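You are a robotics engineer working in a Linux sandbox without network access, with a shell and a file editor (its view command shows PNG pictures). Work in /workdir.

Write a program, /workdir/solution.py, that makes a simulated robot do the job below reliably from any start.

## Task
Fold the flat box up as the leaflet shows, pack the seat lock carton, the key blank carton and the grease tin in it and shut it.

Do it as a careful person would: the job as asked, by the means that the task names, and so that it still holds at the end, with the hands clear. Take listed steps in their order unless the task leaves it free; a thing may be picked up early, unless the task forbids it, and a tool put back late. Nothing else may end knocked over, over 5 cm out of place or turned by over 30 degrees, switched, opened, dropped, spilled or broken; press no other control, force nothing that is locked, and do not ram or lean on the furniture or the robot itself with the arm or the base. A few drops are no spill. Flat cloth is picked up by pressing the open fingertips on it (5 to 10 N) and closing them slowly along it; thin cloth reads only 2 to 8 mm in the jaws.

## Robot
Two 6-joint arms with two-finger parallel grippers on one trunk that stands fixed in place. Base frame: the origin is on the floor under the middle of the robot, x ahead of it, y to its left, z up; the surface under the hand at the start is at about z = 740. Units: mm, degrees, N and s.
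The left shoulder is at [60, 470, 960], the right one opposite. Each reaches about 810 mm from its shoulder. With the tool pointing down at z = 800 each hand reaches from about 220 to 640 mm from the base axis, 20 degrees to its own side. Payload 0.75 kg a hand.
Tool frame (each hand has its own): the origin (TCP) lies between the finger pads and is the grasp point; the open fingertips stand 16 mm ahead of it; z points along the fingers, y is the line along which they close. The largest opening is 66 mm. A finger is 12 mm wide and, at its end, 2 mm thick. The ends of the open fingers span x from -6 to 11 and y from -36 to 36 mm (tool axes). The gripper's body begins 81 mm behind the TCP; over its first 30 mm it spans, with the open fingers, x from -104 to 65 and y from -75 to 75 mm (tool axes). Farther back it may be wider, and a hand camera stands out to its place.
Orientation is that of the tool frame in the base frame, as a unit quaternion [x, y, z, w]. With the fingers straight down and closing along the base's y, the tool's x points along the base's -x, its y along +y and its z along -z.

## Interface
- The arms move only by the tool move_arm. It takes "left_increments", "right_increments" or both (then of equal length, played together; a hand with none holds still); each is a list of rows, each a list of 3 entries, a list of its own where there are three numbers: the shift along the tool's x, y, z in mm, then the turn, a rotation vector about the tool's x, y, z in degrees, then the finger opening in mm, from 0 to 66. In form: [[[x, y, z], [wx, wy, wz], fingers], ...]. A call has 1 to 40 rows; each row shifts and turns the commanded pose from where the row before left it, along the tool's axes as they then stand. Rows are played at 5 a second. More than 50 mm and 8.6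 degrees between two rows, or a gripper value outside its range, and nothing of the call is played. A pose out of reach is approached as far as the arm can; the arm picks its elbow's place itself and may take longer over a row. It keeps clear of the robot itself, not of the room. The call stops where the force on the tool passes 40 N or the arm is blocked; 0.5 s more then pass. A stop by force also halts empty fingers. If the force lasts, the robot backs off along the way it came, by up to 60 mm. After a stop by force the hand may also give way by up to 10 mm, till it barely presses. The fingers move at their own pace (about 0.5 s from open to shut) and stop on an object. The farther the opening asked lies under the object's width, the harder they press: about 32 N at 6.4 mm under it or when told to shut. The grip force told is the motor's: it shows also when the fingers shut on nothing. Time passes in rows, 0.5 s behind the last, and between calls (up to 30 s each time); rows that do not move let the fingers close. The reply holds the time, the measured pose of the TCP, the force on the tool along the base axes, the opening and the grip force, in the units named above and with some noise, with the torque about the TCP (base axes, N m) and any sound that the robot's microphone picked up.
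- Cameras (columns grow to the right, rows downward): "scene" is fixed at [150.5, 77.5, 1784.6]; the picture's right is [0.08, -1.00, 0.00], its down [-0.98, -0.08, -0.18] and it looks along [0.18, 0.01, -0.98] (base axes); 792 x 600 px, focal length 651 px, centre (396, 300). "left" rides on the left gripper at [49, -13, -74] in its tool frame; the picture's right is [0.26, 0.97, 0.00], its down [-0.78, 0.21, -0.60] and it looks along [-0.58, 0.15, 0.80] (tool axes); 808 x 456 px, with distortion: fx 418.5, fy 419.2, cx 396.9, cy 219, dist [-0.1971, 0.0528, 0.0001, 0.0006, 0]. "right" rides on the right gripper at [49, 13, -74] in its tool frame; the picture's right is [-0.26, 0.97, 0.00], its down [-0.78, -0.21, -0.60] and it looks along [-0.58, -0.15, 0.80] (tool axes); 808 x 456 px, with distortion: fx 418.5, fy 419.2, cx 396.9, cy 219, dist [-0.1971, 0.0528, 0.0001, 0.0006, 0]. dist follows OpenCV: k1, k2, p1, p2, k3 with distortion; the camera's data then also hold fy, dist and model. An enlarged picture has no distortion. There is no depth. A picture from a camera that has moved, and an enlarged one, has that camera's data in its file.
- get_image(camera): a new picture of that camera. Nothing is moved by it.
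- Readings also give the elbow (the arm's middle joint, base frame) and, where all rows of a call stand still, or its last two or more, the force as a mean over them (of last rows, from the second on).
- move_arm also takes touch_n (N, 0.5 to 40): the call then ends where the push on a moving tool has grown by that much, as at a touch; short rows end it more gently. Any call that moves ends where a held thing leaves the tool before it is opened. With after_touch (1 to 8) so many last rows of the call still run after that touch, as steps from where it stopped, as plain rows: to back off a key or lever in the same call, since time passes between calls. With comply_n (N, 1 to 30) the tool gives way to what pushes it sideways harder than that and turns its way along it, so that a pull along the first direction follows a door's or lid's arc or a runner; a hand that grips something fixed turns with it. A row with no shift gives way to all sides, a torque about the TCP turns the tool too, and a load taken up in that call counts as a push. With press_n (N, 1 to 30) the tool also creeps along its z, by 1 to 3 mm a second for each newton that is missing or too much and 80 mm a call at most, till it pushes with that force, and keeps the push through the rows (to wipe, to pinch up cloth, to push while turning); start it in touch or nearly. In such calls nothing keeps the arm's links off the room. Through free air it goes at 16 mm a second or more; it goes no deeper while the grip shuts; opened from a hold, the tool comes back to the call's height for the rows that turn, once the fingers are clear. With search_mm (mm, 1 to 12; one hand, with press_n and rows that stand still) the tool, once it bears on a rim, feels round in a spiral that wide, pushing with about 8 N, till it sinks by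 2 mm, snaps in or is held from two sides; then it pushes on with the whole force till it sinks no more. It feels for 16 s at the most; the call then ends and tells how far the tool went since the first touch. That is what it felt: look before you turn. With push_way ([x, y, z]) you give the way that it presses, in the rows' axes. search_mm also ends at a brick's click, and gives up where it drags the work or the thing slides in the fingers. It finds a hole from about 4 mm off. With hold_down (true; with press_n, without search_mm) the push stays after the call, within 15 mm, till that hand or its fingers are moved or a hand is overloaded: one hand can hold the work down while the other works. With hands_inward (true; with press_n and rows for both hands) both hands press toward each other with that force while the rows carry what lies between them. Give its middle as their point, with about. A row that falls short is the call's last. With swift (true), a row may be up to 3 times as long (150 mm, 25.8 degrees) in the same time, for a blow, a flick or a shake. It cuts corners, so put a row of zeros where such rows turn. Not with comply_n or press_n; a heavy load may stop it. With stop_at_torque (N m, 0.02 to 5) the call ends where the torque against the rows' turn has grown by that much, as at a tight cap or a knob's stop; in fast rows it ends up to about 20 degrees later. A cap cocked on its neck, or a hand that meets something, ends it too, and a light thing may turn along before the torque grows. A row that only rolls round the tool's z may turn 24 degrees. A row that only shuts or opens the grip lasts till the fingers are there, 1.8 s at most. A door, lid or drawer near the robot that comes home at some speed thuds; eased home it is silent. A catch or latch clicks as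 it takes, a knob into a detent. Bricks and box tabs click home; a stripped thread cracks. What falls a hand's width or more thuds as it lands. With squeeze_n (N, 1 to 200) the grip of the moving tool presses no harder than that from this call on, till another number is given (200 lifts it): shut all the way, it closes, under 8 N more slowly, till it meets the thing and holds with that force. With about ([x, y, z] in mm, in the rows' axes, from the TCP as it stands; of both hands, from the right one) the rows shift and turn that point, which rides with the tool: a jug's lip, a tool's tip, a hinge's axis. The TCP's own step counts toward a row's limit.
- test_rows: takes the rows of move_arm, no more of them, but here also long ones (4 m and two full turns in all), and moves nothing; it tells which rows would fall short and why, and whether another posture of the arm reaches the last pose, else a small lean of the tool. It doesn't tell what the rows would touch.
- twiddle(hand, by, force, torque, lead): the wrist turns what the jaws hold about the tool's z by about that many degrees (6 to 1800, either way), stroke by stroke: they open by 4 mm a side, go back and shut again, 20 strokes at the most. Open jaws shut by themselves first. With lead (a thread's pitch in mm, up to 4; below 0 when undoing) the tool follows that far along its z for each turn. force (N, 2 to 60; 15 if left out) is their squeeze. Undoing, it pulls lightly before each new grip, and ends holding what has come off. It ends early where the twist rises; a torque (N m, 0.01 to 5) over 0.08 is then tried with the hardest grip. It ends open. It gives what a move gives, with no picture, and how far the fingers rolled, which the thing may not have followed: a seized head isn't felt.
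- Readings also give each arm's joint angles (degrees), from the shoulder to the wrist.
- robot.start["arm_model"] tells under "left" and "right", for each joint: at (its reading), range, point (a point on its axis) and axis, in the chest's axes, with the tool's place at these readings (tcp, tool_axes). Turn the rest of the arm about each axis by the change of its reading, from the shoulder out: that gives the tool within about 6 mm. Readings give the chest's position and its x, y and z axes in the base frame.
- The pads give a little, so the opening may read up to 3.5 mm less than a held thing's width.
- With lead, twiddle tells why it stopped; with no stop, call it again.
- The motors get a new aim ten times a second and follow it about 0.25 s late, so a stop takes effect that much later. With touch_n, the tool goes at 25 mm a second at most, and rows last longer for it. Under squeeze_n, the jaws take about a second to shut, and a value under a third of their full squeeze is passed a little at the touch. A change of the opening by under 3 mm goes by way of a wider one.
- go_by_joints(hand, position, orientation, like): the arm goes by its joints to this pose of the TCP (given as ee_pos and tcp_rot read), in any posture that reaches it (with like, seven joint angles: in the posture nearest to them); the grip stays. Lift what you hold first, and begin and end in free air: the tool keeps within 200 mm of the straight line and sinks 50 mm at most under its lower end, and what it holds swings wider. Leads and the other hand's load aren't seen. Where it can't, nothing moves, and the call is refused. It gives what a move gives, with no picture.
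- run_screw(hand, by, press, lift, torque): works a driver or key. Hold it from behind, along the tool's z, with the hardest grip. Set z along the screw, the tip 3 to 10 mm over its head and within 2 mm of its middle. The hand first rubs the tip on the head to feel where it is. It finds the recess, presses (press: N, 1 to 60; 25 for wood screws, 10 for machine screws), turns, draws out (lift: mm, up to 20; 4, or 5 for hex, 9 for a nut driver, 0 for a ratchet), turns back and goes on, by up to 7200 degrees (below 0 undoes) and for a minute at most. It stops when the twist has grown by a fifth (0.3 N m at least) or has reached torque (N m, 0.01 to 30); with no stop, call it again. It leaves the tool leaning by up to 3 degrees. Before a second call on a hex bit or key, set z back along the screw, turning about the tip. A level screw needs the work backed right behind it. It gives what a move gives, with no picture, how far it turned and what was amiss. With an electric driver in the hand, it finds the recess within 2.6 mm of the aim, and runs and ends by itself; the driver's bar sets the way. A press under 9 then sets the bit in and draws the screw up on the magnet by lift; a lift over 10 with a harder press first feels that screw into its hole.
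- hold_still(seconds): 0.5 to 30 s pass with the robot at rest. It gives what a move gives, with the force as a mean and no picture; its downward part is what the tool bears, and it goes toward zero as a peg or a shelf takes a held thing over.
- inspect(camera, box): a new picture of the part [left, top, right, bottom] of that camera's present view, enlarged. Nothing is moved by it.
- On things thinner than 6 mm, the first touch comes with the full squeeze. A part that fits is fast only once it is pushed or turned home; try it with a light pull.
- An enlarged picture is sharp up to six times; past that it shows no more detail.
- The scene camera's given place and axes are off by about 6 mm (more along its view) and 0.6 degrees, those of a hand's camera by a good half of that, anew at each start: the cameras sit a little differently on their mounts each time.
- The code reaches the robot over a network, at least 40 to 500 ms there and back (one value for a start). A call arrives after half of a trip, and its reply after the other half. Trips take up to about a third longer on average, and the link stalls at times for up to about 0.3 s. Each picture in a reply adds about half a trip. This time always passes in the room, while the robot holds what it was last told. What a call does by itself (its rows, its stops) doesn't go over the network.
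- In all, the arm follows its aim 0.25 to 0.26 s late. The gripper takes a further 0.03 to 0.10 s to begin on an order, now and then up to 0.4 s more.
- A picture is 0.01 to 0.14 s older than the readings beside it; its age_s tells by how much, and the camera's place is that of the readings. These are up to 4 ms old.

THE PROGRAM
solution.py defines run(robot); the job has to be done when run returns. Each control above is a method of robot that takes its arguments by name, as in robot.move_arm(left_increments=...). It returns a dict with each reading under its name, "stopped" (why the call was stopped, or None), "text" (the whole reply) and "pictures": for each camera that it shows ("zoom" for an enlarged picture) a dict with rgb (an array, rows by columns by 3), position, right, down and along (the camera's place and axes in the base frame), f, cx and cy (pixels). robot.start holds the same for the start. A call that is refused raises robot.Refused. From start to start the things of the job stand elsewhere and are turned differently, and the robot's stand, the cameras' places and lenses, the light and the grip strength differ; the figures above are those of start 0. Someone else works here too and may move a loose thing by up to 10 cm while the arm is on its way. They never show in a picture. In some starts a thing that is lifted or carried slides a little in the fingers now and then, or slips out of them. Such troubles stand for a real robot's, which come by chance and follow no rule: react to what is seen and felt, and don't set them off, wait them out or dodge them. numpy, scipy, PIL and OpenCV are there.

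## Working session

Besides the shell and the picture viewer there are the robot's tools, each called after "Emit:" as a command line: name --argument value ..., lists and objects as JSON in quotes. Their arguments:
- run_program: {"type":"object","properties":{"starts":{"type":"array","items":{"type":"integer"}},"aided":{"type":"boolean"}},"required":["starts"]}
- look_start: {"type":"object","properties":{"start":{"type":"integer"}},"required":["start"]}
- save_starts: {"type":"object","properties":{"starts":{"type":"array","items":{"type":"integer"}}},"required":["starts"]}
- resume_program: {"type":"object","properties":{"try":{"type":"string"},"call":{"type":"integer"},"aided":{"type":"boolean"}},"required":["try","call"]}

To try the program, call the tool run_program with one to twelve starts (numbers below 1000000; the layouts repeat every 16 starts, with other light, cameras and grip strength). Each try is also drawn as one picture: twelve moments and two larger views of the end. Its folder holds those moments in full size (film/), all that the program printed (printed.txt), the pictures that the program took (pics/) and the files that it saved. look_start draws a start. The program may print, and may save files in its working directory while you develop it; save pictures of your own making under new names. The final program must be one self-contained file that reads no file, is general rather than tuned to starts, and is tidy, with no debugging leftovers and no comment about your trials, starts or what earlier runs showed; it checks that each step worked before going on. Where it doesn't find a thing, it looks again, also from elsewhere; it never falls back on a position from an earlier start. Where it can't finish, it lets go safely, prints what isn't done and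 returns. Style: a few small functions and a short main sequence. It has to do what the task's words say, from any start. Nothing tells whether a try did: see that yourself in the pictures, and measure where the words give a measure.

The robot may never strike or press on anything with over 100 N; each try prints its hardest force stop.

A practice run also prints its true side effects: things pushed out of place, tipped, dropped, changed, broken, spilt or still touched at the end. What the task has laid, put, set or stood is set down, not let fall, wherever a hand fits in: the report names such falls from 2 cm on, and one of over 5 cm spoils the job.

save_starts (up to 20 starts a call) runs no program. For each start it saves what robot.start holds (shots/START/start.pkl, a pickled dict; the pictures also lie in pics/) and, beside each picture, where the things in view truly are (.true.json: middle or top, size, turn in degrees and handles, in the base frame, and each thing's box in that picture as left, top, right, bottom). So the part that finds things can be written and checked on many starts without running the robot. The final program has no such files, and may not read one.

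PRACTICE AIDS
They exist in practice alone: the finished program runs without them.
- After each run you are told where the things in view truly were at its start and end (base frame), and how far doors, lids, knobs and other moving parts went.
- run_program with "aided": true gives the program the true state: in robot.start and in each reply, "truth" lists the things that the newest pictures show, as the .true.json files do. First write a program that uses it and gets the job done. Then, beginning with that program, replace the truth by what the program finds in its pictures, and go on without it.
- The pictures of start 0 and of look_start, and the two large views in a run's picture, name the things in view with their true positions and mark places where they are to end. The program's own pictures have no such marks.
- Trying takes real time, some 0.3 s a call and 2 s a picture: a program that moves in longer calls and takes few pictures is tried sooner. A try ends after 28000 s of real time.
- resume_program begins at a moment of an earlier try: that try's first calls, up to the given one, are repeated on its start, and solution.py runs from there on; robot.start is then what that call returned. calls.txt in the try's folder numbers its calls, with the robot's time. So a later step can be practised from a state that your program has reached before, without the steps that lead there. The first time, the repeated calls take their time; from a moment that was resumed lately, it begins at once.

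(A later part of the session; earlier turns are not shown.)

```bash
cd /workdir; cat src/c_job.py
```

```text
# ------------------------------------------------------------------------------------- working at the box

FRONT, LID = -1, 1  # the two ends of the box, and the hands that stand there
WORK_X = 390
TRAY_Y, LID_Y, PACK_Y = 10, -115, -30  # where along its own y the box lies while these are worked on
SLACK = np.array([12, 20, 5.5])  # how far the box's x, y and yaw may be off that place


def along(end, lean):
    """Tool axes with the fingers closing along x and the hand leaning toward its own shoulder."""
    return turn(-end * lean * X) @ turn(-end * 90 * Z) @ DOWN


def across(lean):
    """Tool axes with the fingers closing along y and pointing toward +y by an angle."""
    return turn(lean * X) @ DOWN


def tip(point, axes, width=0, finger=0, force=ZERO, toward=-Z, inset=0):
    """The way that puts a fingertip (-1 or 1; 0 for the middle) on a point, with its corner that leads."""
    point = np.array(point, float)
    corner = TIP + [5 * np.clip(8 * axes[:, 0] @ toward, -1, 1), finger * width / 2, -inset]
    return Way(point - axes @ corner, axes, width, np.array(force, float), point)


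class Job(Rig):
    """The rig together with what is known of the box. One hand may hold the box down while the other works."""

    def __init__(self, robot):
        super().__init__(robot)
        self.stand = Stand()
        self.scene = pinhole(robot.start["pictures"]["scene"])
        self.box = None
        self.locked = set()  # panels that can no longer move
        self.packed = {}  # the place in the box of each item that is in it
        self.holder = self.hold_way = None

    def arm(self, end):
        return self.arms[end * self.box.lid < 0]

    def headroom(self):
        """A height at which the hands pass over the box."""
        return 130 if self.box is None else max(130, self.box.rim()[0][:, 2].max() - TABLE + 70)

    def reach(self, end, way):
        self.travel(self.arm(end), self.box.world(way), self.headroom())

    def move(self, end, way, step=22):
        self.go(self.arm(end), self.box.world(way), step)

    def shift(self, end, vector):
        self.go(self.arm(end), self.arm(end).way.moved(self.box.axes @ vector))

    def work(self, end, ways):
        """Plays ways given in box axes. The holding hand pushes back, so that the box stays put."""
        ways = [self.box.world(way) for way in ways]
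        paths = {self.arm(end): ways}
        if self.holder:
            paths[self.holder] = [self.hold_way._replace(force=self.hold_way.force - way.force * [.5, .5, 0])
                                  for way in ways]
        self.play(paths)

    def hold(self, end, way, force):
        """Presses the box down with one hand, and checks that the box is still under it."""
        self.reach(end, way.moved(6 * Z))
        self.work(end, [way._replace(force=-share * force * Z) for share in (0, .35, .7, 1)])
        self.keep_holding(end)
        self.holder.heading *= 0.4  # friction would otherwise count toward the force at which the robot stops

    def keep_holding(self, end, expected=None):
        self.holder, self.hold_way, before = self.arm(end), self.arm(end).way, self.box
        self.look(expected)
        if np.linalg.norm(self.box.origin - before.origin) > 20:
            raise Setback("the box has moved")

    def release(self):
        arm, way, self.holder = self.holder, self.hold_way, None
        if arm:
            self.play({arm: [way._replace(force=share * way.force) for share in (.6, .2, -.1)]})
            self.go(arm, way.moved(70 * Z))

    def withdraw(self):
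        """Gets both hands off the box after a setback, the holding one last."""
        for arm in sorted(self.arms, key=lambda arm: arm is self.holder):
            if arm.way.place[2] < TABLE + 150:
                free = arm.way.moved(ZERO)._replace(width=max(arm.way.width, 30))
                try:
                    self.play({arm: [free, free] + line(free, free.moved(15 * Z - 45 * free.axes[:, 2]))})
                except Setback as setback:
                    print(f"While drawing back: {setback}")
        self.holder = None

    def send(self, ways):
        """Takes arms to poses high over the table."""
        paths = {arm: route(arm.way, way, self.headroom()) for arm, way in ways.items()
                 if np.linalg.norm(arm.way.place - way.place) > 1}
        if paths:
            self.glide({arm: path + line(path[-1], ways[arm]) for arm, path in paths.items()})
        for arm in ways:
            if arm.unsure and not self.holder:
                self.resume(arm)

    def park(self):
        """Both hands high and to the sides, out of the scene camera's view."""
        self.send({arm: Way(np.array([330, 470 * arm.side, 1130.]), along(arm.side, 0), 66) for arm in self.arms})

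    def shoot(self, mount):
        return Shot(mount, self.robot.get_image(camera=mount.name)["pictures"][mount.name], self.reading)

    def close_up(self):
        """An enlarged picture of the box by the scene camera."""
        rgb, camera = self.scene
        pixels, size = camera.project(self.box.rim()[0]), np.array(rgb.shape[1::-1])
        half = size / 2 * min(1, ((np.ptp(pixels, axis=0) + 70) / size).max())
        middle = np.clip((pixels.min(0) + pixels.max(0)) / 2, half, size - half)
        part = np.r_[middle - half, middle + half].round().tolist()
        return Shot(self.stand, self.robot.inspect(camera="scene", box=part)["pictures"]["zoom"], self.reading)

    def look(self, expected=None):
        """Fits the box anew to the scene camera's view and the free hands', with some panels' expected angles."""
        free = [arm for arm in self.arms if arm is not self.holder]
        for height, swing in ((190, 30), (190, 30), (280, 60), (340, 90)):
            self.send({arm: Way(np.array([300, 300 * arm.side, TABLE + height]), along(arm.side, 8), 66) for arm in free})
            views = [self.close_up()] + [self.shoot(arm) for arm in free]
            box = find_folds(views, self.box, expected) if expected else self.box
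            spotted = locate(views, box, swing)[0]
            jump = np.linalg.norm(spotted.origin - box.origin) + 2 * abs(spotted["yaw"] - box["yaw"])
            if jump > 25:
                self.box = self.box.changed({name: spotted[name] for name in ("x", "y", "yaw")})
                continue
            loose = [name for name in PANELS if box[name] > 0 and name not in self.locked]
            box, agreeing = fit_box(views, spotted if jump > 8 else box, loose)
            if agreeing >= 30:
                self.box = box
                return
        raise Unfinished("the box cannot be made out")

    def survey(self):
        """Views of the whole table, one after another from different places."""
        self.park()
        yield self.shoot(self.stand)
        for y in (300, 480, 130):
            self.send({arm: Way(np.array([300, y * arm.side, 1020.]), turn(15 * Y) @ DOWN, 66) for arm in self.arms})
            yield from (self.shoot(mount) for mount in (self.stand, *self.arms))


def find_blank(job):
    """Finds the flat blank with the scene camera."""
    for view in job.survey():
        if view.mount is job.stand:
            guesses = [Box(lid, {"x": 410, "y": 0}) for lid in (1, -1)]
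            job.box, share = max((locate([view], guess, 90) for guess in guesses), key=lambda found: found[1])
            if share > 0.6:
                return
    raise Unfinished("the flat box was not found")


def viewpoints(arm, box):
    """Poses, with the wrist turned every way, from which the arm's camera sees the blank."""
    home = np.array([300, 300 * arm.side, 950])
    for lean, roll, pitch, distance, offset in (
            (0, 0, 25, 400, 60), (0, 45, 15, 340, 130), (0, 90, 15, 300, 40), (0, 130, 20, 330, 100),
            (25, 90, 0, 330, -40), (10, 90, 0, 380, 60), (35, 60, 15, 300, 0), (25, 0, 0, 280, 100),
            (0, -45, 15, 300, 150), (-12, 0, 0, 270, 120), (10, 20, -8, 340, 0)):
        axes = turn(-arm.side * lean * X) @ turn(-arm.side * roll * Z) @ turn(pitch * Y) @ DOWN
        target = box.origin + 55 * box.axes[:, 1] + offset * arm.side * Y
        place = target - axes @ (np.array([49, -13 * arm.side, -74]) + distance * np.array([-.45, .12 * arm.side, .88]))
        way = Way(np.clip(place, (250, -500, TABLE + 100), (440, 500, 1100)), axes, 66)
        for _ in range(20):
            if arm.margin(line(arm.way, way)) > 3:
                yield way
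                break
            way = way.moved(0.15 * (home - way.place))


def sight(job, shot, sightings, reaches):
    """Adds a shot of the blank to the sightings and fits its mount again."""
    outline = locate([shot], job.box, 9)[0]
    for reach in reaches:
        sightings[shot] = find_edges(shot, outline, reach)
        related = {other: edges for other, edges in sightings.items() if other.mount in (job.stand, shot.mount)}
        outline = job.box = adjust(related, job.box, reach / 3)


def calibrate(job):
    """Learns the errors of both arms and of all cameras from views of the flat blank."""
    for _ in range(3):
        find_blank(job)
        sightings = {}
        sight(job, job.close_up(), sightings, (16, 8, 4))
        for arm in job.arms:
            for way in viewpoints(arm, job.box):
                job.go(arm, way, 30)
                sight(job, job.shoot(arm), sightings, (16, 8, 4))
            job.park()
        for _ in range(2):
            sightings = {shot: find_edges(shot, job.box, 4) for shot in sightings}
            job.box = adjust(sightings, job.box, 1)
        last = job.close_up()
        sightings[last] = find_edges(last, job.box, 4)
        good = [shot.mount for shot, edges in sightings.items() if (abs(edges.misses(shot.camera, job.box)) < 1.5).sum() > 40]
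        if good.count(job.stand) == 2 and all(good.count(arm) >= 8 for arm in job.arms):
            return
    raise Unfinished("the arms could not be calibrated")


# ------------------------------------------------------------------------------------------ moving things

def search(job, item):
    for view in job.survey():
        found = find_item(view, item)
        if found:
            return found
    raise Unfinished(f"the {item.name} was not found")


def grasp_way(item, yaw, lean):
    """The open hand round an item, with the fingertips a little below its middle."""
    axes = turn(yaw * Z) @ turn(lean * Y) @ DOWN
    return Way(item.place + item.size[2] / 2 * Z - axes @ (TIP - 4 * Z), axes, min(66, item.size[1] + 24))


def peering(way):
    """A pose from which the hand's camera sees what a grasp would take."""
    return way.moved(35 * way.axes[:, 0] * [1, 1, 0] + 75 * Z)._replace(width=66)


def carry_height(job, start, end):
    """The height of the TCP at which a held item passes just over what lies on its way."""
    rim = job.box.rim()[0]
    track = np.linspace(start.place, end.place, 20)
    near = np.linalg.norm((rim[:, None] - track)[..., :2], axis=-1).min(1) < 70
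    return rim[near, 2].max(initial=TABLE + 25) - TABLE + 36


def hand_room(job, way):
    """How far the gripper's body keeps from the raised card and from the robot's own platform."""
    body = np.array([(-104, 0, -84), (62, 0, -68), (0, 75, -78), (0, -75, -78), (-50, 0, -84)]) @ way.axes.T + way.place
    to_card = np.linalg.norm(job.box.rim()[0][:, None] - body, axis=-1).min() - 25
    return min(to_card, np.maximum(body[:, 0] - 190, body[:, 2] - 865).min())


def plan_transfer(job, item, goals):
    """The arm and hand poses for moving an item that keep farthest from all limits."""
    plans = []
    yaws = range(0, 360, 30) if item.round else (item.yaw, item.yaw + 180)
    for arm, goal, yaw, flip, lean in product(job.arms, goals, yaws, (0, 180), (0, -10, 10, -20, 20)):
        start, end = grasp_way(item, yaw, lean), grasp_way(goal, goal.yaw + flip, lean)
        if min(arm.margin([way]) for way in (start, end, peering(start), peering(end))) > 0:
            paths = route(arm.way, start, job.headroom()), route(start, end, carry_height(job, start, end)) + [end]
            margin = min(*map(arm.margin, paths), hand_room(job, start), hand_room(job, end), 10)
            swing = np.linalg.norm(turn_vector(start.axes.T @ end.axes))
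            plans.append((margin - 0.25 * abs(lean) - 0.01 * swing, arm, start, end))
    if not plans:
        raise Setback(f"no arm can take the {item.name} there")
    return max(plans, key=lambda plan: plan[0])[1:]


def set_down(job, arm, item, way, height):
    way = way._replace(width=0)
    job.travel(arm, way.moved(Z), height, carrying=True)
    job.play({arm: [way.moved(-Z)]}, carrying=True)
    job.grip(arm, item.size[1] + 6)
    job.go(arm, way.moved(70 * Z)._replace(width=item.size[1] + 6), 18)


def transfer(job, item, goals):
    """Moves an item to one of some goals, and gives it as it is then seen to lie."""
    for _ in range(4):
        arm, start, end = plan_transfer(job, item, goals)
        job.travel(arm, peering(start), job.headroom())
        seen = find_item(job.shoot(arm), item)
        if not seen:
            raise Setback(f"the {item.name} is gone")
        swing = 0 if item.round else (seen.yaw - item.yaw + 90) % 180 - 90
        shift, item = seen.place - item.place, seen
        if np.linalg.norm(shift) < 10 and abs(swing) < 8:
            break
    else:
        raise Setback(f"the {item.name} does not lie still")
    start = Way(start.place + shift, turn(swing * Z) @ start.axes, start.width)
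    job.travel(arm, start, start.place[2] - TABLE + 40)
    if not -6 < job.grip(arm, 0, squeeze=15) - item.size[1] < 3:
        job.grip(arm, start.width)
        raise Setback(f"missed the {item.name}")
    try:
        set_down(job, arm, item, end, carry_height(job, start, end))
    except Setback:
        if item.size[1] - 6 < job.reading[arm.name + "_width"] < item.size[1] + 3:
            set_down(job, arm, item, start, carry_height(job, start, end))
        raise
    job.go(arm, peering(end))
    return find_item(job.shoot(arm), item)


def between(box, goal, share):
    return box.changed({name: box[name] + share * (goal[name] - box[name]) for name in ("x", "y", "yaw")})


def free_spots(top, swept, item):
    """Places for an item on bare table, off the box's way, as near the middle as they come."""
    rim = grown(swept, 8) & ~swept & top.clear
    tones = np.stack([top.tan, top.red - top.green, top.green], -1)
    bare = (abs(tones - np.median(tones[rim], axis=0)) < (0.09, 0.04, 0.4)).all(-1)
    room = np.ones(((item.size[0] + 24) // 4, (item.size[1] + 40) // 4), np.uint8)
    fits = cv2.erode(np.uint8(bare | grown(top.covered([item.corners()]), 3)), room, borderValue=0)
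    fits &= cv2.erode(np.uint8(~grown(swept, 5)), room)
    places = top.camera.on_plane(np.argwhere(fits)[:, ::-1].astype(float), TABLE)
    wanted = np.array([430, np.copysign(220, item.place[1]), TABLE])
    return [item._replace(place=place, yaw=0.0) for place in places[np.linalg.norm(places - wanted, axis=1).argsort()[:1]]]


def make_room(job, goal):
    """Puts aside the goods that lie where the box is to go, or where the fingers will work round it."""
    stations = [between(job.box, goal, share) for share in np.linspace(0, 1, 8)]
    if not job.locked:
        stations.append(goal.changed({"y": goal["y"] - 20 * goal.lid}))
    for _ in range(8):
        scene = next(job.survey())
        top = scene.from_above()
        swept = top.covered([corners for box in stations for corners in box.slabs()])
        goods = [find_item(scene, item) or search(job, item) for item in ITEMS if item.name not in job.packed]
        hindering = [item for item in goods if (top.covered([item.corners()]) & grown(swept, 7)).any()]
        if not hindering:
            return
        try:
            transfer(job, hindering[0], free_spots(top, swept, hindering[0]))
        except Setback as setback:
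            print(f"Putting the {hindering[0].name} aside: {setback}")
            job.withdraw()
    raise Unfinished("no room could be made for the box")


def slide(job, goal):
    """Slides the blank over the table with a fingertip of each hand on it."""
    box, offset = job.box, np.clip(WORK_X - job.box["x"], -40, 40)
    spots = {job.arm(FRONT): (offset, -30, CARD), job.arm(LID): (offset, 160, CARD)}

    def finger(arm, share, press, height=0):
        here, ahead = (moved.origin + moved.axes @ spots[arm] for moved in (between(box, goal, k) for k in (share, share + .01)))
        return tip(here + height * Z, along(arm.side, 20), force=.55 * max(press, 0) * unit(ahead - here) - press * Z)

    for arm in spots:
        job.travel(arm, finger(arm, 0, 0, 6), job.headroom())
    shares = np.linspace(0, 1, 2 + int(np.linalg.norm(goal.origin - box.origin) / 8 + abs(goal["yaw"] - box["yaw"]) / 3))
    job.play({arm: [finger(arm, 0, 0), finger(arm, 0, 4)] + [finger(arm, share, 8) for share in shares] for arm in spots})
    job.play({arm: [finger(arm, 1, press) for press in (8, 6, 4, 2, 0, -2)] + [finger(arm, 1, 0, z) for z in (5, 20, 40)]
              for arm in spots})


def drag(job, goal):
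    """Draws the tray over the table by its front wall."""
    arm, way = job.arm(FRONT), tip((0, -65.7, 26), across(3), 30)
    job.reach(FRONT, way)
    if not 4 < job.grip(arm, 0, squeeze=12) < 16:
        job.grip(arm, 30)
        raise Setback("missed the front wall")
    shares = np.linspace(0, 1, 2 + int(np.linalg.norm(goal.origin - job.box.origin) / 15 + abs(goal["yaw"] - job.box["yaw"]) / 4))
    try:
        job.play({arm: [between(job.box, goal, share).world(way._replace(width=0)) for share in shares]})
    finally:
        job.grip(arm, 30)
    job.go(arm, arm.way.moved(45 * Z))


def bring(job, y, slack=SLACK):
    """Brings the box square to the robot, to where both hands reach the next fold."""
    for attempt in range(6):
        goal = job.box.changed({"x": WORK_X, "y": y * job.box.lid, "yaw": 0})
        if (np.abs([goal[name] - job.box[name] for name in ("x", "y", "yaw")]) < slack).all():
            return
        make_room(job, goal)
        job.look()
        goal = between(job.box, goal, min(1, 40 / max(1, abs(job.box["yaw"]))))
        (drag if job.locked else slide)(job, goal)
        job.box = job.box.changed({name: goal[name] for name in ("x", "y", "yaw")})
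        job.look()
    raise Setback("the box does not go to its place")
```

```bash
cd /workdir; cat src/d_skills.py; cat src/e_main.py; cat src/z_dev.py; cat build
```

```text
# ------------------------------------------------------------------------------------------------ folding

class Leaf(NamedTuple):
    """A panel that lies on the table, and the hand that lifts it with the inside of its outer finger."""
    end: int
    hinge: np.ndarray
    out: np.ndarray
    length: float
    axes: np.ndarray
    tilts: tuple  # of the finger toward the hinge, with the panel flat and upright
    opening: float = 60

    def point(self, angle, radius):
        return self.hinge + radius * raised(self.out, angle) - CARD / 2 * raised(self.out, angle + 90)

    def finger(self, point, force=ZERO, angle=0):
        axes = turn(np.interp(angle, (40, 90), self.tilts) * np.cross(Z, self.out)) @ self.axes
        return tip(point, axes, np.interp(angle, (40, 90), (self.opening, 25)), np.sign(axes[:, 1] @ self.out), force)

    def edge(self, angle, below=0, press=0, lift=0):
        """The fingertip some way below the panel's edge, pressing toward the hinge and lifting."""
        point = self.point(angle, self.length) - below * Z if angle < 90 else self.point(angle, self.length - below)
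        force = lift * raised(self.out, angle + 90) - press * raised(self.out, angle)
        return self.finger(np.maximum(point, (-np.inf, -np.inf, 0)), force, angle)

    def meeting(self, press):
        """Down onto the table beside the edge, and along the table against it."""
        return [self.finger(self.point(0, self.length + gap), -down * Z - inward * self.out)
                for gap, down, inward in ((6, 0, 0), (6, 4, 0), (3, 4, 2), (0, 4, 4), (0, 3, .6 * press), (0, 3, press))]


def bite(job, leaf, top=40, press=14):
    """Lifts a flat panel by friction on its edge, far enough that it stays a little off the table."""
    start, lift = leaf.point(0, leaf.length + 6), np.clip(215 / leaf.length, 4.5, 5.5)
    job.reach(leaf.end, leaf.finger(start + 5 * Z))
    job.work(leaf.end, leaf.meeting(press))
    job.work(leaf.end, [leaf.edge(top * k, 0, press, lift * min(1, 1.8 * k)) for k in (.1, .25, .4, .6, .8, 1)])
    held = job.reading[job.arm(leaf.end).name + "_grip_force"] > 1
    job.work(leaf.end, [leaf.edge(top, 0, press / 2, lift / 2), leaf.edge(top), leaf.edge(top).moved(12 * leaf.out),
                        leaf.finger(start + 10 * Z), leaf.finger(start + 4 * Z)])
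    return held


def overbend(job, leaf, name, limit):
    """Bends a panel up and over to an angle, and lets it spring back."""
    def pushing(angle, share=1):
        known = (8, 16, 25, 45, 55, 70, 90, 100)
        return leaf.edge(angle, np.interp(angle, known, (4, 5, 5, 5, 6, 8, 11, 11)),
                         share * np.interp(angle, known, (8, 8, 7, 5, 3, 1, 0, 0)),
                         share * np.interp(angle, known, (1, 3, 4, 4, 4, 3, 3, 4)))

    begin = job.box[name] - 5
    if begin < 15:
        if not bite(job, leaf):
            bite(job, leaf, press=15.5)
        job.work(leaf.end, leaf.meeting(8))
    else:
        job.reach(leaf.end, pushing(begin, 0).moved(8 * leaf.out))
    job.work(leaf.end, [pushing(angle) for angle in (8, 16, 25, 35, 45, 55, 70, 90) if angle > min(begin, 89)])
    job.work(leaf.end, [pushing(angle) for angle in np.linspace(90, limit, 2 + (limit - 90) // 10)] + [pushing(limit, 1.3)])
    job.work(leaf.end, [pushing(angle, 0) for angle in np.linspace(limit, 0.58 * limit - 25, 7)])
    job.shift(leaf.end, 60 * Z)


def hold_down(job, end, x, y, lean=33, force=15):
    job.hold(end, tip((x, y, CARD), across(-end * lean)), force)


def side_leaf(sign, x, y, length, lean):
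    """A panel that is hinged along y. The hand leans more on the far side, for reach."""
    return Leaf(LID, np.array([x * sign, y, CARD / 2]), sign * X, length, along(LID, lean + 6 * sign), (5.5, 5.5))


def raise_side(job, name):
    sign = SIDES[name.split()[0]]
    hold_down(job, FRONT, -45 * sign, 5 + 12 * sign, 36)
    overbend(job, side_leaf(sign, 81.5, 15 + 10 * sign, 47, 30), name, 142)


def crease_wing(job, name):
    sign = SIDES[name.split()[0]]
    hold_down(job, FRONT, -35 * sign, 185, 38)
    overbend(job, side_leaf(sign, 76.9, 198, 39.1, 25), name, 176)


def crease_flap(job, name):
    """Creases the flap only so far that its spring will hold the shut lid down."""
    hold_down(job, FRONT, 0, 152, 28, 12)
    overbend(job, Leaf(LID, np.array([0, 244, CARD / 2]), Y, 38.6, DOWN, (8, 20)), name, 100)


def turn_ear(job, name):
    """Sweeps an ear inward with the shut fingers; once the sides stand fast, right round against its side."""
    out, end = SIDES[name.split()[0]] * X, FRONT if "front" in name else LID
    axes, limit = along(end, 22 if job.locked else 25), 174 if job.locked else 140
    fingers = np.array([(x, y * (1.5 + .456 * back), -back) for back in (0, 29)
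                        for x in (-5 - .4 * back, 5 + .18 * back) for y in (1, -1)]) @ axes.T

    def sweep(angle, force, gap=0):
        side = 90 if job.locked else np.interp(angle, (-20, 0, 40, 90, 140), (70, 72, 82, 76, 72))
        cos, sin = cos_sin(angle)
        inward = raised(out, side + 90)
        onward, outside = cos * end * Y + sin * inward, sin * end * Y - cos * inward
        point = (81.5 * out + 65.7 * end * Y + CARD / 2 * Z + 19 * raised(out, side)
                 + np.interp(angle, (0, 90, 170), (36, 41, 45)) * onward)
        return tip(point + (CARD / 2 + gap - (fingers @ outside).min()) * outside, axes, force=-force * outside, toward=ZERO)

    if job.locked:
        hold_wall_top(job, 33)
    else:
        hold_down(job, -end, 0, -38 * end, 35)
    begin = job.box[name] - 10
    job.reach(end, sweep(begin - 10, 0, 2))
    job.work(end, [sweep(angle, 1.4) for angle in np.linspace(begin, limit, 2 + int(limit - begin) // 13)]
             + [sweep(limit, 3 if job.locked else 1.4)])
    job.work(end, [sweep(angle, 0, 1) for angle in np.linspace(limit, 0.6 * limit - 27, 6)])
    job.shift(end, 60 * Z)


def hold_wall_top(job, lean):
    job.hold(FRONT, tip((0, -65, 50), along(FRONT, lean), 60), 12)


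def on_panel(end, angles, radius, outside=CARD / 2):
    """A point on the outside of a panel in the row at one end of the base, and that panel's inward normal."""
    lengths = (47, 127.8 if end == LID else 6.9)[:len(angles) - 1] + (radius,)
    slopes = np.cumsum(angles)
    inward = raised(end * Y, slopes[-1] + 90)
    reach = sum(length * raised(end * Y, slope) for length, slope in zip(lengths, slopes))
    return np.array([0, 69.15 * end, CARD / 2]) + reach - outside * inward, inward


def curl_front(job, name):
    """Curls the wall top and the inner wall up into a hook. The front wall is held flat, so that it is the
    wall top's crease that bears the most."""
    strip = Leaf(FRONT, np.array([0, -111, CARD / 2]), -Y, 56, DOWN, (12, 12), 40)
    hook = strip._replace(hinge=np.array([0, -118, 3.5]))

    def under(angle, depth, lift=0, press=0):
        cos, sin = cos_sin(max(0, 50 - angle))
        normal = raised(-Y, angle + 90)
        point = np.maximum(hook.point(angle, 49 - depth * cos) - depth * sin * normal, (0, -np.inf, 1))
        return tip(point, across(45), 20, -1, lift * normal - press * raised(-Y, angle))

    hold_down(job, LID, 0, -86, 45)
    if job.box["top"] < 8 and not bite(job, strip, 34, 13):
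        bite(job, strip, 34, 14.5)
    job.reach(FRONT, tip((0, -192, 4), across(45), 20, -1))
    job.work(FRONT, [tip((0, y, 1), across(45), 20, -1, (0, forward, 0)) for y, forward in ((-180, 0), (-170, 0), (-162, 1))]
             + [under(*row) for row in ((14, 10, 1.5, 3), (22, 12, 2.5, 2), (30, 15, 3, 1.5), (38, 18, 3.5, 1),
                                        (46, 20, 4, 0), (55, 20, 4.5))])
    job.work(FRONT, [under(angle, depth, 3.5) for angle, depth in ((66, 18), (80, 16), (94, 14), (106, 13), (118, 13))])
    job.work(FRONT, [under(angle, 11) for angle in (105, 90, 75, 60, 48)] + [under(46, depth) for depth in (0, -15)])


def raise_front(job, name):
    """Slips a finger under the hook and swings the front wall up, the other finger passing over it."""
    def outer(y, z, lean=35, forward=0, upward=0, width=66):
        return tip((0, y, z), across(lean), width, -1, (0, forward, upward))

    def under(angle, radius, *rest):
        return outer(*on_panel(FRONT, [angle], radius)[0][1:], *rest)

    hold_down(job, LID, 0, 35)
    beside = min(-135, on_panel(FRONT, [job.box[panel] for panel in ("front", "top", "inner")], 47)[0][1] - 18)
    job.reach(FRONT, outer(beside, 12))
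    job.work(FRONT, [outer(max(y, beside), z) for y, z in ((-150, 9), (-140, 5), (-130, 3))] + [outer(-122, 2.5, 35, 1)])
    job.work(FRONT, [under(*row) for row in ((3, 49, 35, 4, 1), (6, 47, 35, 4, 2.5), (12, 45, 35, 3.5, 3),
                                             (20, 42, 35, 3, 3), (30, 39, 35, 2.5, 3))])
    job.work(FRONT, [under(angle, 37, lean, 3 * cos_sin(angle)[1] + 1, 3 * cos_sin(angle)[0] - 1)
                     for angle, lean in ((42, 32), (54, 29), (66, 26), (78, 24), (90, 24), (102, 24))])
    job.work(FRONT, [under(angle, radius, 22) for angle, radius in ((95, 46), (82, 50), (68, 54), (56, 58))]
             + [outer(*row) for row in ((-110, 60, 22), (-116, 78, 22), (-120, 100, 18), (-124, 125, 18))])


def hold_sides_upright(job):
    """Lays a finger on each back ear and presses them down and together, which pulls both sides upright."""
    pointing = along(LID, 68)[:, 2]

    def on_ears(near, far, over_near, over_far, press_near, press_far, y=81):
        ears = [81.5 * sign * X + y * Y + 57 * raised(sign * X, angle + 39.7) + (CARD / 2 + over) * Z
                for sign, angle, over in ((-1, near, over_near), (1, far, over_far))]
        span = ears[1] - ears[0]
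        closing = unit(span - pointing * (span @ pointing))
        axes = np.stack([np.cross(closing, pointing), closing, pointing], 1)
        return Way(np.mean(ears, 0) - axes @ (17.3, 0, -37), axes, min(66, np.linalg.norm(span) - 50),
                   -(press_near + press_far) * Z, np.average(ears, 0, (press_near + 1e-3, press_far + 1e-3)))

    job.reach(LID, on_ears(66, 86, 10, 24, 0, 0))
    for rows in (((66, 86, 5, 19, 0, 0), (66, 86, 1, 15, 1, 0), (66, 86, 0, 14, 3, 0)),
                 ((71, 81, 0, 12, 3, 0), (76, 76, 0, 9.5, 3, 0), (81, 71, 0, 7, 3, 0), (86, 66, 0, 5, 3, 0)),
                 ((86, 66, 0, 2, 3, 0), (86, 66, 0, 0, 3, 1), (86, 66, 0, 0, 3, 3)),
                 ((86, 71, 0, 0, 3, 3, 80), (86, 76, 0, 0, 3, 3, 79), (86, 81, 0, 0, 3, 3, 78), (86, 86, 0, 0, 3, 3, 77)),
                 ((90, 90, 0, 0, 3, 3, 76), (94, 94, 0, 0, 3, 3, 75), (97, 97, 0, 0, 3, 3, 74))):
        job.work(LID, [on_ears(*row) for row in rows])
    job.keep_holding(LID, {f"{side} {part}": 88 for side in SIDES for part in ("side", "front ear")})
    if min(job.box[side + " side"] for side in SIDES) < 79:
        raise Setback("a side has not come upright")


def lock_front(job, name):
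    """Rolls the hook over the front ears and pinches the double wall till its tabs click into the base."""
    def pinch(point, lean):
        """The opening at which the outer finger just touches the top of the upright front wall."""
        corner = across(lean).T @ (np.array([0, -70.5, 48.5]) - point)
        return 0.096 * min(0, corner[2]) - corner[1]

    def roll(front, curl, radius, lean, gap, force):
        top = min(0.8 * curl, 90)
        point, inward = on_panel(FRONT, (front, top, curl - top), radius)
        wall, normal = on_panel(FRONT, [front], 0)
        width = max((point - wall) @ normal / cos_sin(front + lean - 90)[0], pinch(point, lean) if lean < 5 else 0)
        return tip(point, across(lean), min(width + gap, 52), 1, force * inward)

    def press(y, z, lean, gap, force):
        return tip((0, y, z), across(lean), pinch((0, y, z), lean) + gap, 1, -force * Z)

    hold_sides_upright(job)
    job.reach(FRONT, tip((0, -130, 68), across(25), 52, 1))
    job.work(FRONT, [tip((0, -115, 69), across(25), 52, 1)] + [roll(*row) for row in (
        (42, 55, 33, 25, 30, 0), (49, 62, 33, 25, 20, 1), (56, 68, 34, 25, 15, 1.5), (63, 74, 34, 25, 10, 2),
        (70, 79, 35, 24, 6, 2.5), (76, 84, 36, 20, 4, 3))])
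    job.work(FRONT, [roll(82, 92, 37, 14, 3, 3), roll(88, 100, 37, 8, 2, 3)])
    arm = job.arm(FRONT)
    for ways in ([roll(90, 112, 36, 3, 0, 3), roll(90, 125, 36, -2, -1, 3)],
                 [press(-37, 24, -4, -1, 5), press(-41, 20, -6, -1, 7), press(-44, 17, -6, -1, 8)],
                 [press(-44, 12, -6, -1, 10), press(-44, 7, -6, -1, 12), press(-44, CARD, -6, -1, 12)],
                 [press(-48, CARD, -6, -1, 6), press(-52, CARD, -6, -1, 4)],
                 [press(-55, CARD, -6, -2, 4), press(-58, CARD, -6, -3, 4)],
                 [press(-63, CARD, -6, -4, 4)] * 2, [press(-60, CARD, -6, 0, 4)] * 3, [press(-56, CARD, -6, 1, 4)] * 3):
        job.play({arm: [job.box.world(way) for way in ways]})
    job.play({arm: [arm.way.moved(ZERO)._replace(width=30)] * 3})
    job.shift(FRONT, 70 * Z)


def raise_back(job, name):
    """Pulls the lid up by its flap, so that the card creases at the foot of the back wall and not at the lid."""
    def at_flap(back, flap, width=0, pull=0, radius=26):
        lid = min(0.3 * back, 5)
        force = pull * raised(Y, back) + min(pull, 1) * raised(Y, back + 90)
        return tip(on_panel(LID, (back, lid, flap), radius, 0)[0], across(back + lid + flap - 90), width, 0, force, inset=8)

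    hold_down(job, FRONT, 0, 15, 19, 11)
    back, flap = job.box["back"], job.box["flap"]
    job.reach(LID, at_flap(back, flap, 22, radius=62))
    job.move(LID, at_flap(back, flap, 22), 12)
    job.grip(job.arm(LID), 0)
    job.work(LID, [at_flap(angle, np.interp(angle, (38, 54, 70), (flap, 40, 28)), pull=1.5)
                   for angle in (3, 8, 14, 22, 30, 38, 46, 54, 62, 70) if angle > back])
    job.work(LID, [at_flap(*angles) for angles in ((62, 36), (54, 44), (46, 52), (38, 52), (32, 50))])
    job.grip(job.arm(LID), 25)
    job.move(LID, at_flap(32, 50, 25, radius=75))


def swing_lid(job):
    """Pushes the lid up from behind till the back wall stands, and on till the wings have entered."""
    def behind(back, lid, radius, gap, lean, force):
        point, inward = on_panel(LID, (back, lid), radius, gap)
        return tip(point, along(LID, lean), force=force * inward, toward=inward)

    back, lid = job.box["back"], job.box["lid"]
    job.reach(LID, behind(back - 2, lid, 175, 8, 65, 0))
    rows = ((28, 2, 112, 4, 65, .3), (38, 3, 110, 2, 65, .5), (48, 4, 108, 1.4, 65, .7), (58, 5, 106, 1.4, 62, .8),
            (68, 6, 102, 1.4, 59, 1), (78, 7, 102, 1.4, 56, 1), (86, 8, 102, 1.4, 53, 1), (91, 12, 102, 1.4, 50, 1),
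            (90, 22, 102, 1.4, 48, 1), (90, 32, 102, 1.4, 48, 1), (89, 42, 96, 1.4, 48, 1), (89, 49, 93, 1.4, 49, 1))
    job.work(LID, [behind(back - 4, lid, radius, 8, 65, 0) for radius in (150, 115)]
             + [behind(*row) for row in rows if row[0] + row[1] > back + lid] + [behind(89, 55, 90, 1.4, 50, 1)])


def tuck_flap(job):
    """Folds the flap in with one finger and presses the lid home with the other, the back wall propped."""
< truncated lines 274-289 >
...     job.play({job.arm(FRONT): [job.box.world(way) for way in ways],
                  job.arm(LID): [job.box.world(prop(72, 36, -way.force * [.7, .7, 0])) for way in ways]})

    job.holder = None
    job.shift(FRONT, 25 * Z - 45 * Y)
    job.move(FRONT, straddle(144, 41, 28, 40, 89, 24).moved(-35 * Y))
    job.move(FRONT, straddle(144, 41, 28, 40, 89, 13))
    job.work(FRONT, [straddle(144, 41, 28, 40, 89, 6, 0), straddle(144, 44, 28, 40, 89, share=.3),
                     straddle(145, 50, 28, 40, 88, share=.6), straddle(146, 57, 28, 40, 86)])
    job.shift(LID, 25 * Y + 20 * Z)
    for y, z in ((95, 85), (82, 40), (73, 36)):
        job.move(LID, prop(y, z))
    together([straddle(146, *row) for row in ((67, 27, 35), (77, 26, 30), (87, 25, 25), (97, 24, 22), (106, 24, 20))])
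    together([straddle(slope, flap, 24, lean, down=.5) for slope, flap, lean in ((151, 106, 24), (156, 106, 29), (160, 105, 33))])
    together([straddle(164, 103, 24, 37, down=.8), straddle(168, 100, 24, 40, down=.8)])
    together([on_lid(168, 32, 2, 3, 33), on_lid(168, 24, 2, 1.5, 37), on_lid(168, 15, 2, 0, 42), on_lid(168, 6, 2)])
    together([on_lid(172, 3, 3), on_lid(176, 0, 4), on_lid(179, 0, 5), on_lid(180, 0, 5)])
    together([on_lid(180, 0, 2), on_lid(179, 0, 0), on_lid(179, 0, 0, gap=10), on_lid(179, 0, 0, gap=40)])
    job.shift(LID, 30 * Y + 40 * Z)


def shut_lid(job, name):
    hold_wall_top(job, 45)
    swing_lid(job)
    tuck_flap(job)


# ------------------------------------------------------------------------------------------------ the job

class Fold(NamedTuple):
    """An action, where the box lies for it, the angle that a panel must keep after it, and the angles expected."""
    action: object
    y: float
    panel: str
    least: float
    expected: dict


def each_side(action, y, part, least, expected):
    return [Fold(action, y, f"{side} {part}", least, {f"{side} {part}": expected}) for side in SIDES]


TRAY_FOLDS = [*each_side(raise_side, TRAY_Y, "side", 55, 70),
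              *each_side(turn_ear, TRAY_Y, "back ear", 55, 70),
              *each_side(turn_ear, TRAY_Y, "front ear", 55, 70),
              Fold(curl_front, TRAY_Y, "top", 42, {"top": 60}),
              Fold(raise_front, TRAY_Y, "front", 38, {"front": 47}),
              Fold(lock_front, TRAY_Y, "front", 83, {"front": 90, "top": 88, "inner": 92})]
LID_FOLDS = [*each_side(turn_ear, TRAY_Y, "back ear", 80, 90),
             *each_side(crease_wing, LID_Y, "wing", 80, 92),
             Fold(crease_flap, LID_Y, "flap", 30, {"flap": 44}),
             Fold(raise_back, LID_Y, "back", 15, {"back": 24})]
SHUTTING = Fold(shut_lid, LID_Y, "lid", 80, {"back": 88, "lid": 90, "flap": 88})
PLACES = {"grease tin": ((36, -15), (-36, -15)), "key blank carton": ((36, -15), (-36, -15)),
          "seat lock carton": ((0, 37),)}


def fold(job, step):
    """Repeats an action, with the box in its place, till the pictures show its panel folded far enough."""
    for attempt in range(4):
        if job.box[step.panel] >= step.least:
            return
        try:
            bring(job, step.y, SLACK * (0.7 if attempt else 1))
            step.action(job, step.panel)
            job.release()
        except Setback as setback:
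            print(f"Folding the {step.panel}: {setback}")
            job.withdraw()
        job.look(step.expected)
    if job.box[step.panel] < step.least:
        raise Unfinished(f"the {step.panel} does not stay folded")


def lock(job):
    """Notes that the tabs now hold the front and side walls square."""
    job.locked = {"front", "top", "inner", *(f"{side} {part}" for side in SIDES for part in ("side", "front ear"))}
    job.box = job.box.changed(dict.fromkeys(job.locked, 90.0))


def pack(job, item):
    """Sets an item on a free place in the box, till it is seen to lie there."""
    places = [place for place in PLACES[item.name] if place not in job.packed.values()]
    for _ in range(5):
        try:
            bring(job, PACK_Y)
            found = search(job, item)
            job.look()
            goals = {place: item._replace(place=job.box.origin + job.box.axes @ (*place, CARD), yaw=job.box["yaw"])
                     for place in places}
            seen = transfer(job, found, goals.values())
            for place, goal in goals.items():
                if seen and np.linalg.norm(seen.place - goal.place) < 12:
                    job.packed[item.name] = place
                    return
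        except Setback as setback:
            print(f"Packing the {item.name}: {setback}")
            job.withdraw()
    raise Unfinished(f"the {item.name} is not in the box")


def run(robot):
    job = Job(robot)
    try:
        calibrate(job)
        for step in TRAY_FOLDS:
            fold(job, step)
        lock(job)
        for step in LID_FOLDS:
            fold(job, step)
        for item in ITEMS:
            pack(job, item)
        fold(job, SHUTTING)
        job.park()
        print("The box is folded, packed and shut.")
    except (Unfinished, Setback, robot.Refused) as reason:
        job.withdraw()
        missing = [f"the {item.name} is not packed" for item in ITEMS if item.name not in job.packed]
        print(f"Not done ({reason}):", ", ".join(["the box is not folded"] * (not job.locked) + missing
                                                 + ["the lid is not shut"]))


# ================================================================ development wrapper
import pickle, base64, time, traceback
np.set_printoptions(precision=1, suppress=True, linewidth=220)
SHORT={'flat box':'box','flat box inner wall':'inner','flat box wall top':'top','flat box front wall':'front','flat box back wall':'back','flat box lid':'lid','flat box lid flap':'flap'}
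DEV=dict(track=[],calls=0,log={},snaps={},job=None,T=None,brief=[],peek=False,stop=None)
def say(*a): print(*a)
def brief(s): DEV['brief'].append(s); print('>>',s)
def true_box(truth,lid):
    T={t['name']:t for t in truth}
    if 'flat box' not in T: return None
    flip=abs((T['flat box']['yaw']+180)%360-180)>90
    names=dict(SHORT)
    for a,n in (('left','far' if flip else 'near'),('right','near' if flip else 'far')):
        for k,v in (('side','side'),('front ear','front ear'),('back ear','back ear'),('lid wing','wing')): names[f'flat box {a} {k}']=n+' '+v
    T={names.get(k,k):t for k,t in T.items()}; l=-1 if flip else 1
    P={'front':(0,-69.1),'back':(0,69.2),'far side':(81.5,0),'near side':(-81.5,0)}
    if abs(T.get('back',{}).get('now',9))<3: P['lid']=(0,116.2)
    if abs(T.get('front',{}).get('now',9))<3: P['top']=(0,-116); P['inner']=(0,-122.9)
    A=[(0,0)];Q=[T['box']['centre'][:2]]
    for k,v in P.items():
        if k in T: A.append((v[0],v[1]*l)); Q.append(T[k]['pivot'][:2])
    A=np.array(A,float)@[1,1j]; Q=np.array(Q,float)@[1,1j]
    z=((Q-Q.mean())*np.conj(A-A.mean())).sum()+3000*np.exp(1j*np.radians(T['box']['yaw']+180*flip)); z/=abs(z); c=Q.mean()-z*A.mean()
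    return dict(x=c.real,y=c.imag,yaw=np.degrees(np.angle(z)),tilt=T['box'].get('tilt',0),**{k:t['now'] for k,t in T.items() if 'now' in t and k in PANELS})
def abbr(k): return ''.join(w[0] for w in k.split()).upper() if ' ' in k else k
def show(t,box=None):
    if not t: return 'no truth'
    s=f"({t['x']:.0f},{t['y']:.0f},{t['yaw']:.1f})"+(f" tilt{t['tilt']:.0f}" if t['tilt']>1 else '')
    if box: s+=f" err({box['x']-t['x']:.1f},{box['y']-t['y']:.1f},{box['yaw']-t['yaw']:.1f})"
    return s+' '+' '.join(f"{abbr(k)}{t[k]:.0f}"+(f"/{box[k]:.0f}" if box and abs(box[k]-t[k])>2.5 else '') for k in PANELS if k in t and (abs(t[k])>1.5 or (box and box[k]>2)))
class Proxy:
    def __init__(s,robot): s.r=robot; s.start=robot.start; s.Refused=robot.Refused
    def __getattr__(s,name):
        if name.startswith('_'): raise AttributeError(name)
        def call(**kw):
            r=getattr(s.r,name)(**kw); DEV['calls']+=1; DEV['clock']=r.get('clock') or DEV.get('clock')
            if r.get('pictures'):
                DEV['log'][DEV['calls']]={k:({c:{a:b for a,b in p.items() if a!='rgb'} for c,p in v.items()} if k=='pictures' else v) for k,v in r.items()}; DEV['log'][DEV['calls']]['reading']={k:v for k,v in DEV['job'].reading.items() if k not in ('pictures','truth','text')}
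                if 'truth' in r and ('zoom' in r['pictures'] or 'scene' in r['pictures']): DEV['T']=true_box(r['truth'],1) or DEV['T']
            if name=='move_arm':
                DEV['track'].append((DEV['calls'],list(kw),DEV.get('act'),[(a.joints,a.heading,a.bias,a.inverse(*a.commanded),a.inverse(*a.read(r)),a.way.force,r[a.name+'_wrist_force'],a.unsure) for a in DEV['job'].arms]))
                for l in r['text'].split('\n'):
                    if not l.startswith(('left_','right_','clock','chest','left joints','right joints','stops so far')) and l.strip(): say('  NOTE',DEV['calls'],l[:200])
            return r
        return call
def wrap(owner,name,before=None,after=None):
    f=getattr(owner,name) if owner else globals()[name]
    def g(*a,**k):
        if before: before(*a,**k)
        r=f(*a,**k)
        if after: after(r,*a,**k)
        return r
    g.__name__=name
    setattr(owner,name,g) if owner else globals().__setitem__(name,g)
def state(job):
    return dict(arms=[{k:(tuple(v) if k=='way' else v) for k,v in a.__dict__.items()} for a in job.arms],stand=job.stand.error,scene=(job.scene[0].shape,tuple(job.scene[1])),
                box=job.box and (job.box.lid,job.box.state),locked=job.locked,packed=dict(job.packed),holder=job.holder and job.holder.name,hold_way=job.hold_way and tuple(job.hold_way),calls=DEV['calls'],
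                extra={k:v for k,v in job.__dict__.items() if k not in ('arms','stand','scene','box','locked','packed','holder','hold_way','robot','reading')})
def snap(job,tag):
    DEV['snaps'][DEV['calls'],tag]=pickle.dumps(state(job))
def restore(job,s):
    for a,d in zip(job.arms,s['arms']): a.__dict__.update(d); a.way=Way(*d['way'])
    job.stand.error=s['stand']; job.scene=(np.zeros(s['scene'][0],np.uint8),Camera(*s['scene'][1])); job.box=s['box'] and Box(*s['box']); job.locked=s['locked']; job.packed=s['packed']
    job.holder=next((a for a in job.arms if a.name==s['holder']),None); job.hold_way=s['hold_way'] and Way(*s['hold_way']); DEV['calls']=s['calls']; job.__dict__.update(s['extra'])
_init=Job.__init__
def init(job,robot):
    if RESUME: robot.start=dict(robot.start,pictures={'scene':dict(rgb=None,f=1,cx=0,cy=0,position=[0,0,0],right=X,down=Y,along=Z)})
    _init(job,robot); DEV['job']=job
    if RESUME: restore(job,pickle.loads(base64.b64decode(RESUME)))
Job.__init__=init
if RESUME and pickle.loads(base64.b64decode(RESUME))['box']: calibrate=lambda job:None
def looked(r,job,*a,**k):
    DEV['last']=show(DEV['T'],job.box) if DEV['T'] else show(dict(job.box.state,tilt=0)); say('  look',DEV['calls'],'hold' if job.holder else '',DEV['last'])
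wrap(Job,'look',lambda job,expected=None,**k:DEV['log'].__setitem__(('look',DEV['calls']),(state(job),expected)),looked)
def begin(job,step):
    name=step.panel if isinstance(step,Fold) else step.name; DEV['t0']=DEV['calls']; DEV['act']=getattr(step,'action',pack).__name__; DEV['tries']=0
    if DEV['stop'] and DEV['stop']==(getattr(step,'action',pack).__name__,name)[:len(DEV['stop'])]: raise Unfinished('dev stop')
    say('==',DEV['calls'],getattr(step,'action',pack).__name__,name)
def done(r,job,step):
    if DEV['calls']>DEV['t0']:
        k=step.panel if isinstance(step,Fold) else None; T=DEV['T'] or {}
        DEV['brief'].append((f"{abbr(k)}={T.get(k,-1):.0f}/{job.box[k]:.0f}" if k else step.name[:4])+(f"x{DEV['tries']}" if DEV['tries']>1 else ''))
wrap(None,'fold',begin,done); wrap(None,'pack',begin,done)
def brought(job,y,*a): snap(job,'bring'); DEV['tries']+=1; say('  bring',DEV['calls'])
wrap(None,'bring',brought)
def calibrated(r,job):
    say('cal',DEV['calls'],show(DEV['T'],job.box))
    for m in (job.stand,*job.arms): say(m.name,m.error)
wrap(None,'calibrate',None,calibrated)
for _n in ('slide','drag'): wrap(None,_n,lambda job,goal,_n=_n:(say('  '+_n,DEV['calls'],job.box.origin[:2],round(job.box['yaw']),'->',goal.origin[:2],round(goal['yaw'])),DEV['brief'].append(_n)))
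wrap(None,'transfer',lambda job,item,goals:say('  transfer',DEV['calls'],item.name,item.place,round(item.yaw),'->',[g.place for g in goals]),lambda r,*a:say('   seen',r and (r.place,round(r.yaw))))
wrap(None,'bite',None,lambda r,job,leaf,*a,**k:say('  bite',DEV['calls'],r) or (r or DEV['brief'].append('slip')))
wrap(Job,'withdraw',lambda job:DEV['brief'].append('SETBACK@%d'%DEV['calls']))
def worked(r,job,paths,carrying=False):
    if any(np.any(w.force) for ways in paths.values() for w in ways) and DEV['peek'] and (DEV['peek'] is True or DEV.get('act') in DEV['peek']):
        rd=job.reading; o=''
        for arm in paths:
            p=arm.true_pose(arm.inverse(*arm.read(rd)),arm.error)[0]; o+=f" {arm.name[0]} e{p-arm.way.place} F{np.round(rd[arm.name+'_wrist_force'])} w{rd[arm.name+'_width']:.0f}/{rd[arm.name+'_grip_force']:.0f}"
        job.close_up(); say('     ',DEV['calls'],o,'|',show(DEV['T']))
def hands(job,paths,carrying=False):
    n=max(len(v) for v in paths.values())
    for i in range(n):
        w=[paths[a][min(i,len(paths[a])-1)] if a in paths else a.way for a in job.arms]
        if np.linalg.norm(w[0].place-w[1].place)<260:
            g=handsep(w[0][:3],w[1][:3])
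            if g[0]<4: say('  NEAR',DEV['calls'],g); DEV['brief'].append(f'NEAR{g[0]:.0f}'); break
wrap(Rig,'play',hands if CHECK else None,worked)
_run=run
def run(robot):
    DEV.update(OPTIONS)
    try: globals().get('experiment',_run)(Proxy(robot))
    except Exception: traceback.print_exc(file=__import__('sys').stdout)
    finally:
        if not OFFLINE: pickle.dump(dict(log=DEV['log'],snaps=DEV['snaps'],track=DEV['track']),open('dev.pkl','wb'))
        print('BRIEF',DEV['calls'],f'cpu{time.process_time():.0f}',DEV.get('clock'),' '.join(DEV['brief']),'|',DEV.get('last'))
#!/usr/bin/env python3
"""./build final | ./build dev [peek] [stop=action[,panel]] [resume=RUN:CALL] [exp=file] [check]"""
import sys,glob,pickle,base64,os
os.chdir('/workdir'); a=dict((x.split('=',1)+[True])[:2] for x in sys.argv[1:])
s=''.join(open(f).read() for f in sorted(glob.glob('src/[a-y]_*.py')))
if 'final' not in a:
    res=None
    if 'resume' in a:
        run,call=a['resume'].split(':'); d=glob.glob(f'runs/{run}*')[0]; snaps=pickle.load(open(d+'/dev.pkl','rb'))['snaps']
        key=max(k for k in snaps if k[0]<=int(call)); res=base64.b64encode(snaps[key]).decode(); print('resume',os.path.basename(d),key)
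    opt=dict(peek=a.get('peek',False),stop=tuple(a['stop'].split(',')) if 'stop' in a else None)
    s+=f"\nRESUME={res!r}\nOPTIONS={opt!r}\nCHECK={'check' in a}\nOFFLINE=False\n"+open('col.py').read().split('def panel_frames')[0]+open('src/z_dev.py').read()
    if 'exp' in a: s+=open(a['exp']).read()
open(a.get('out','solution.py'),'w').write(s)
```

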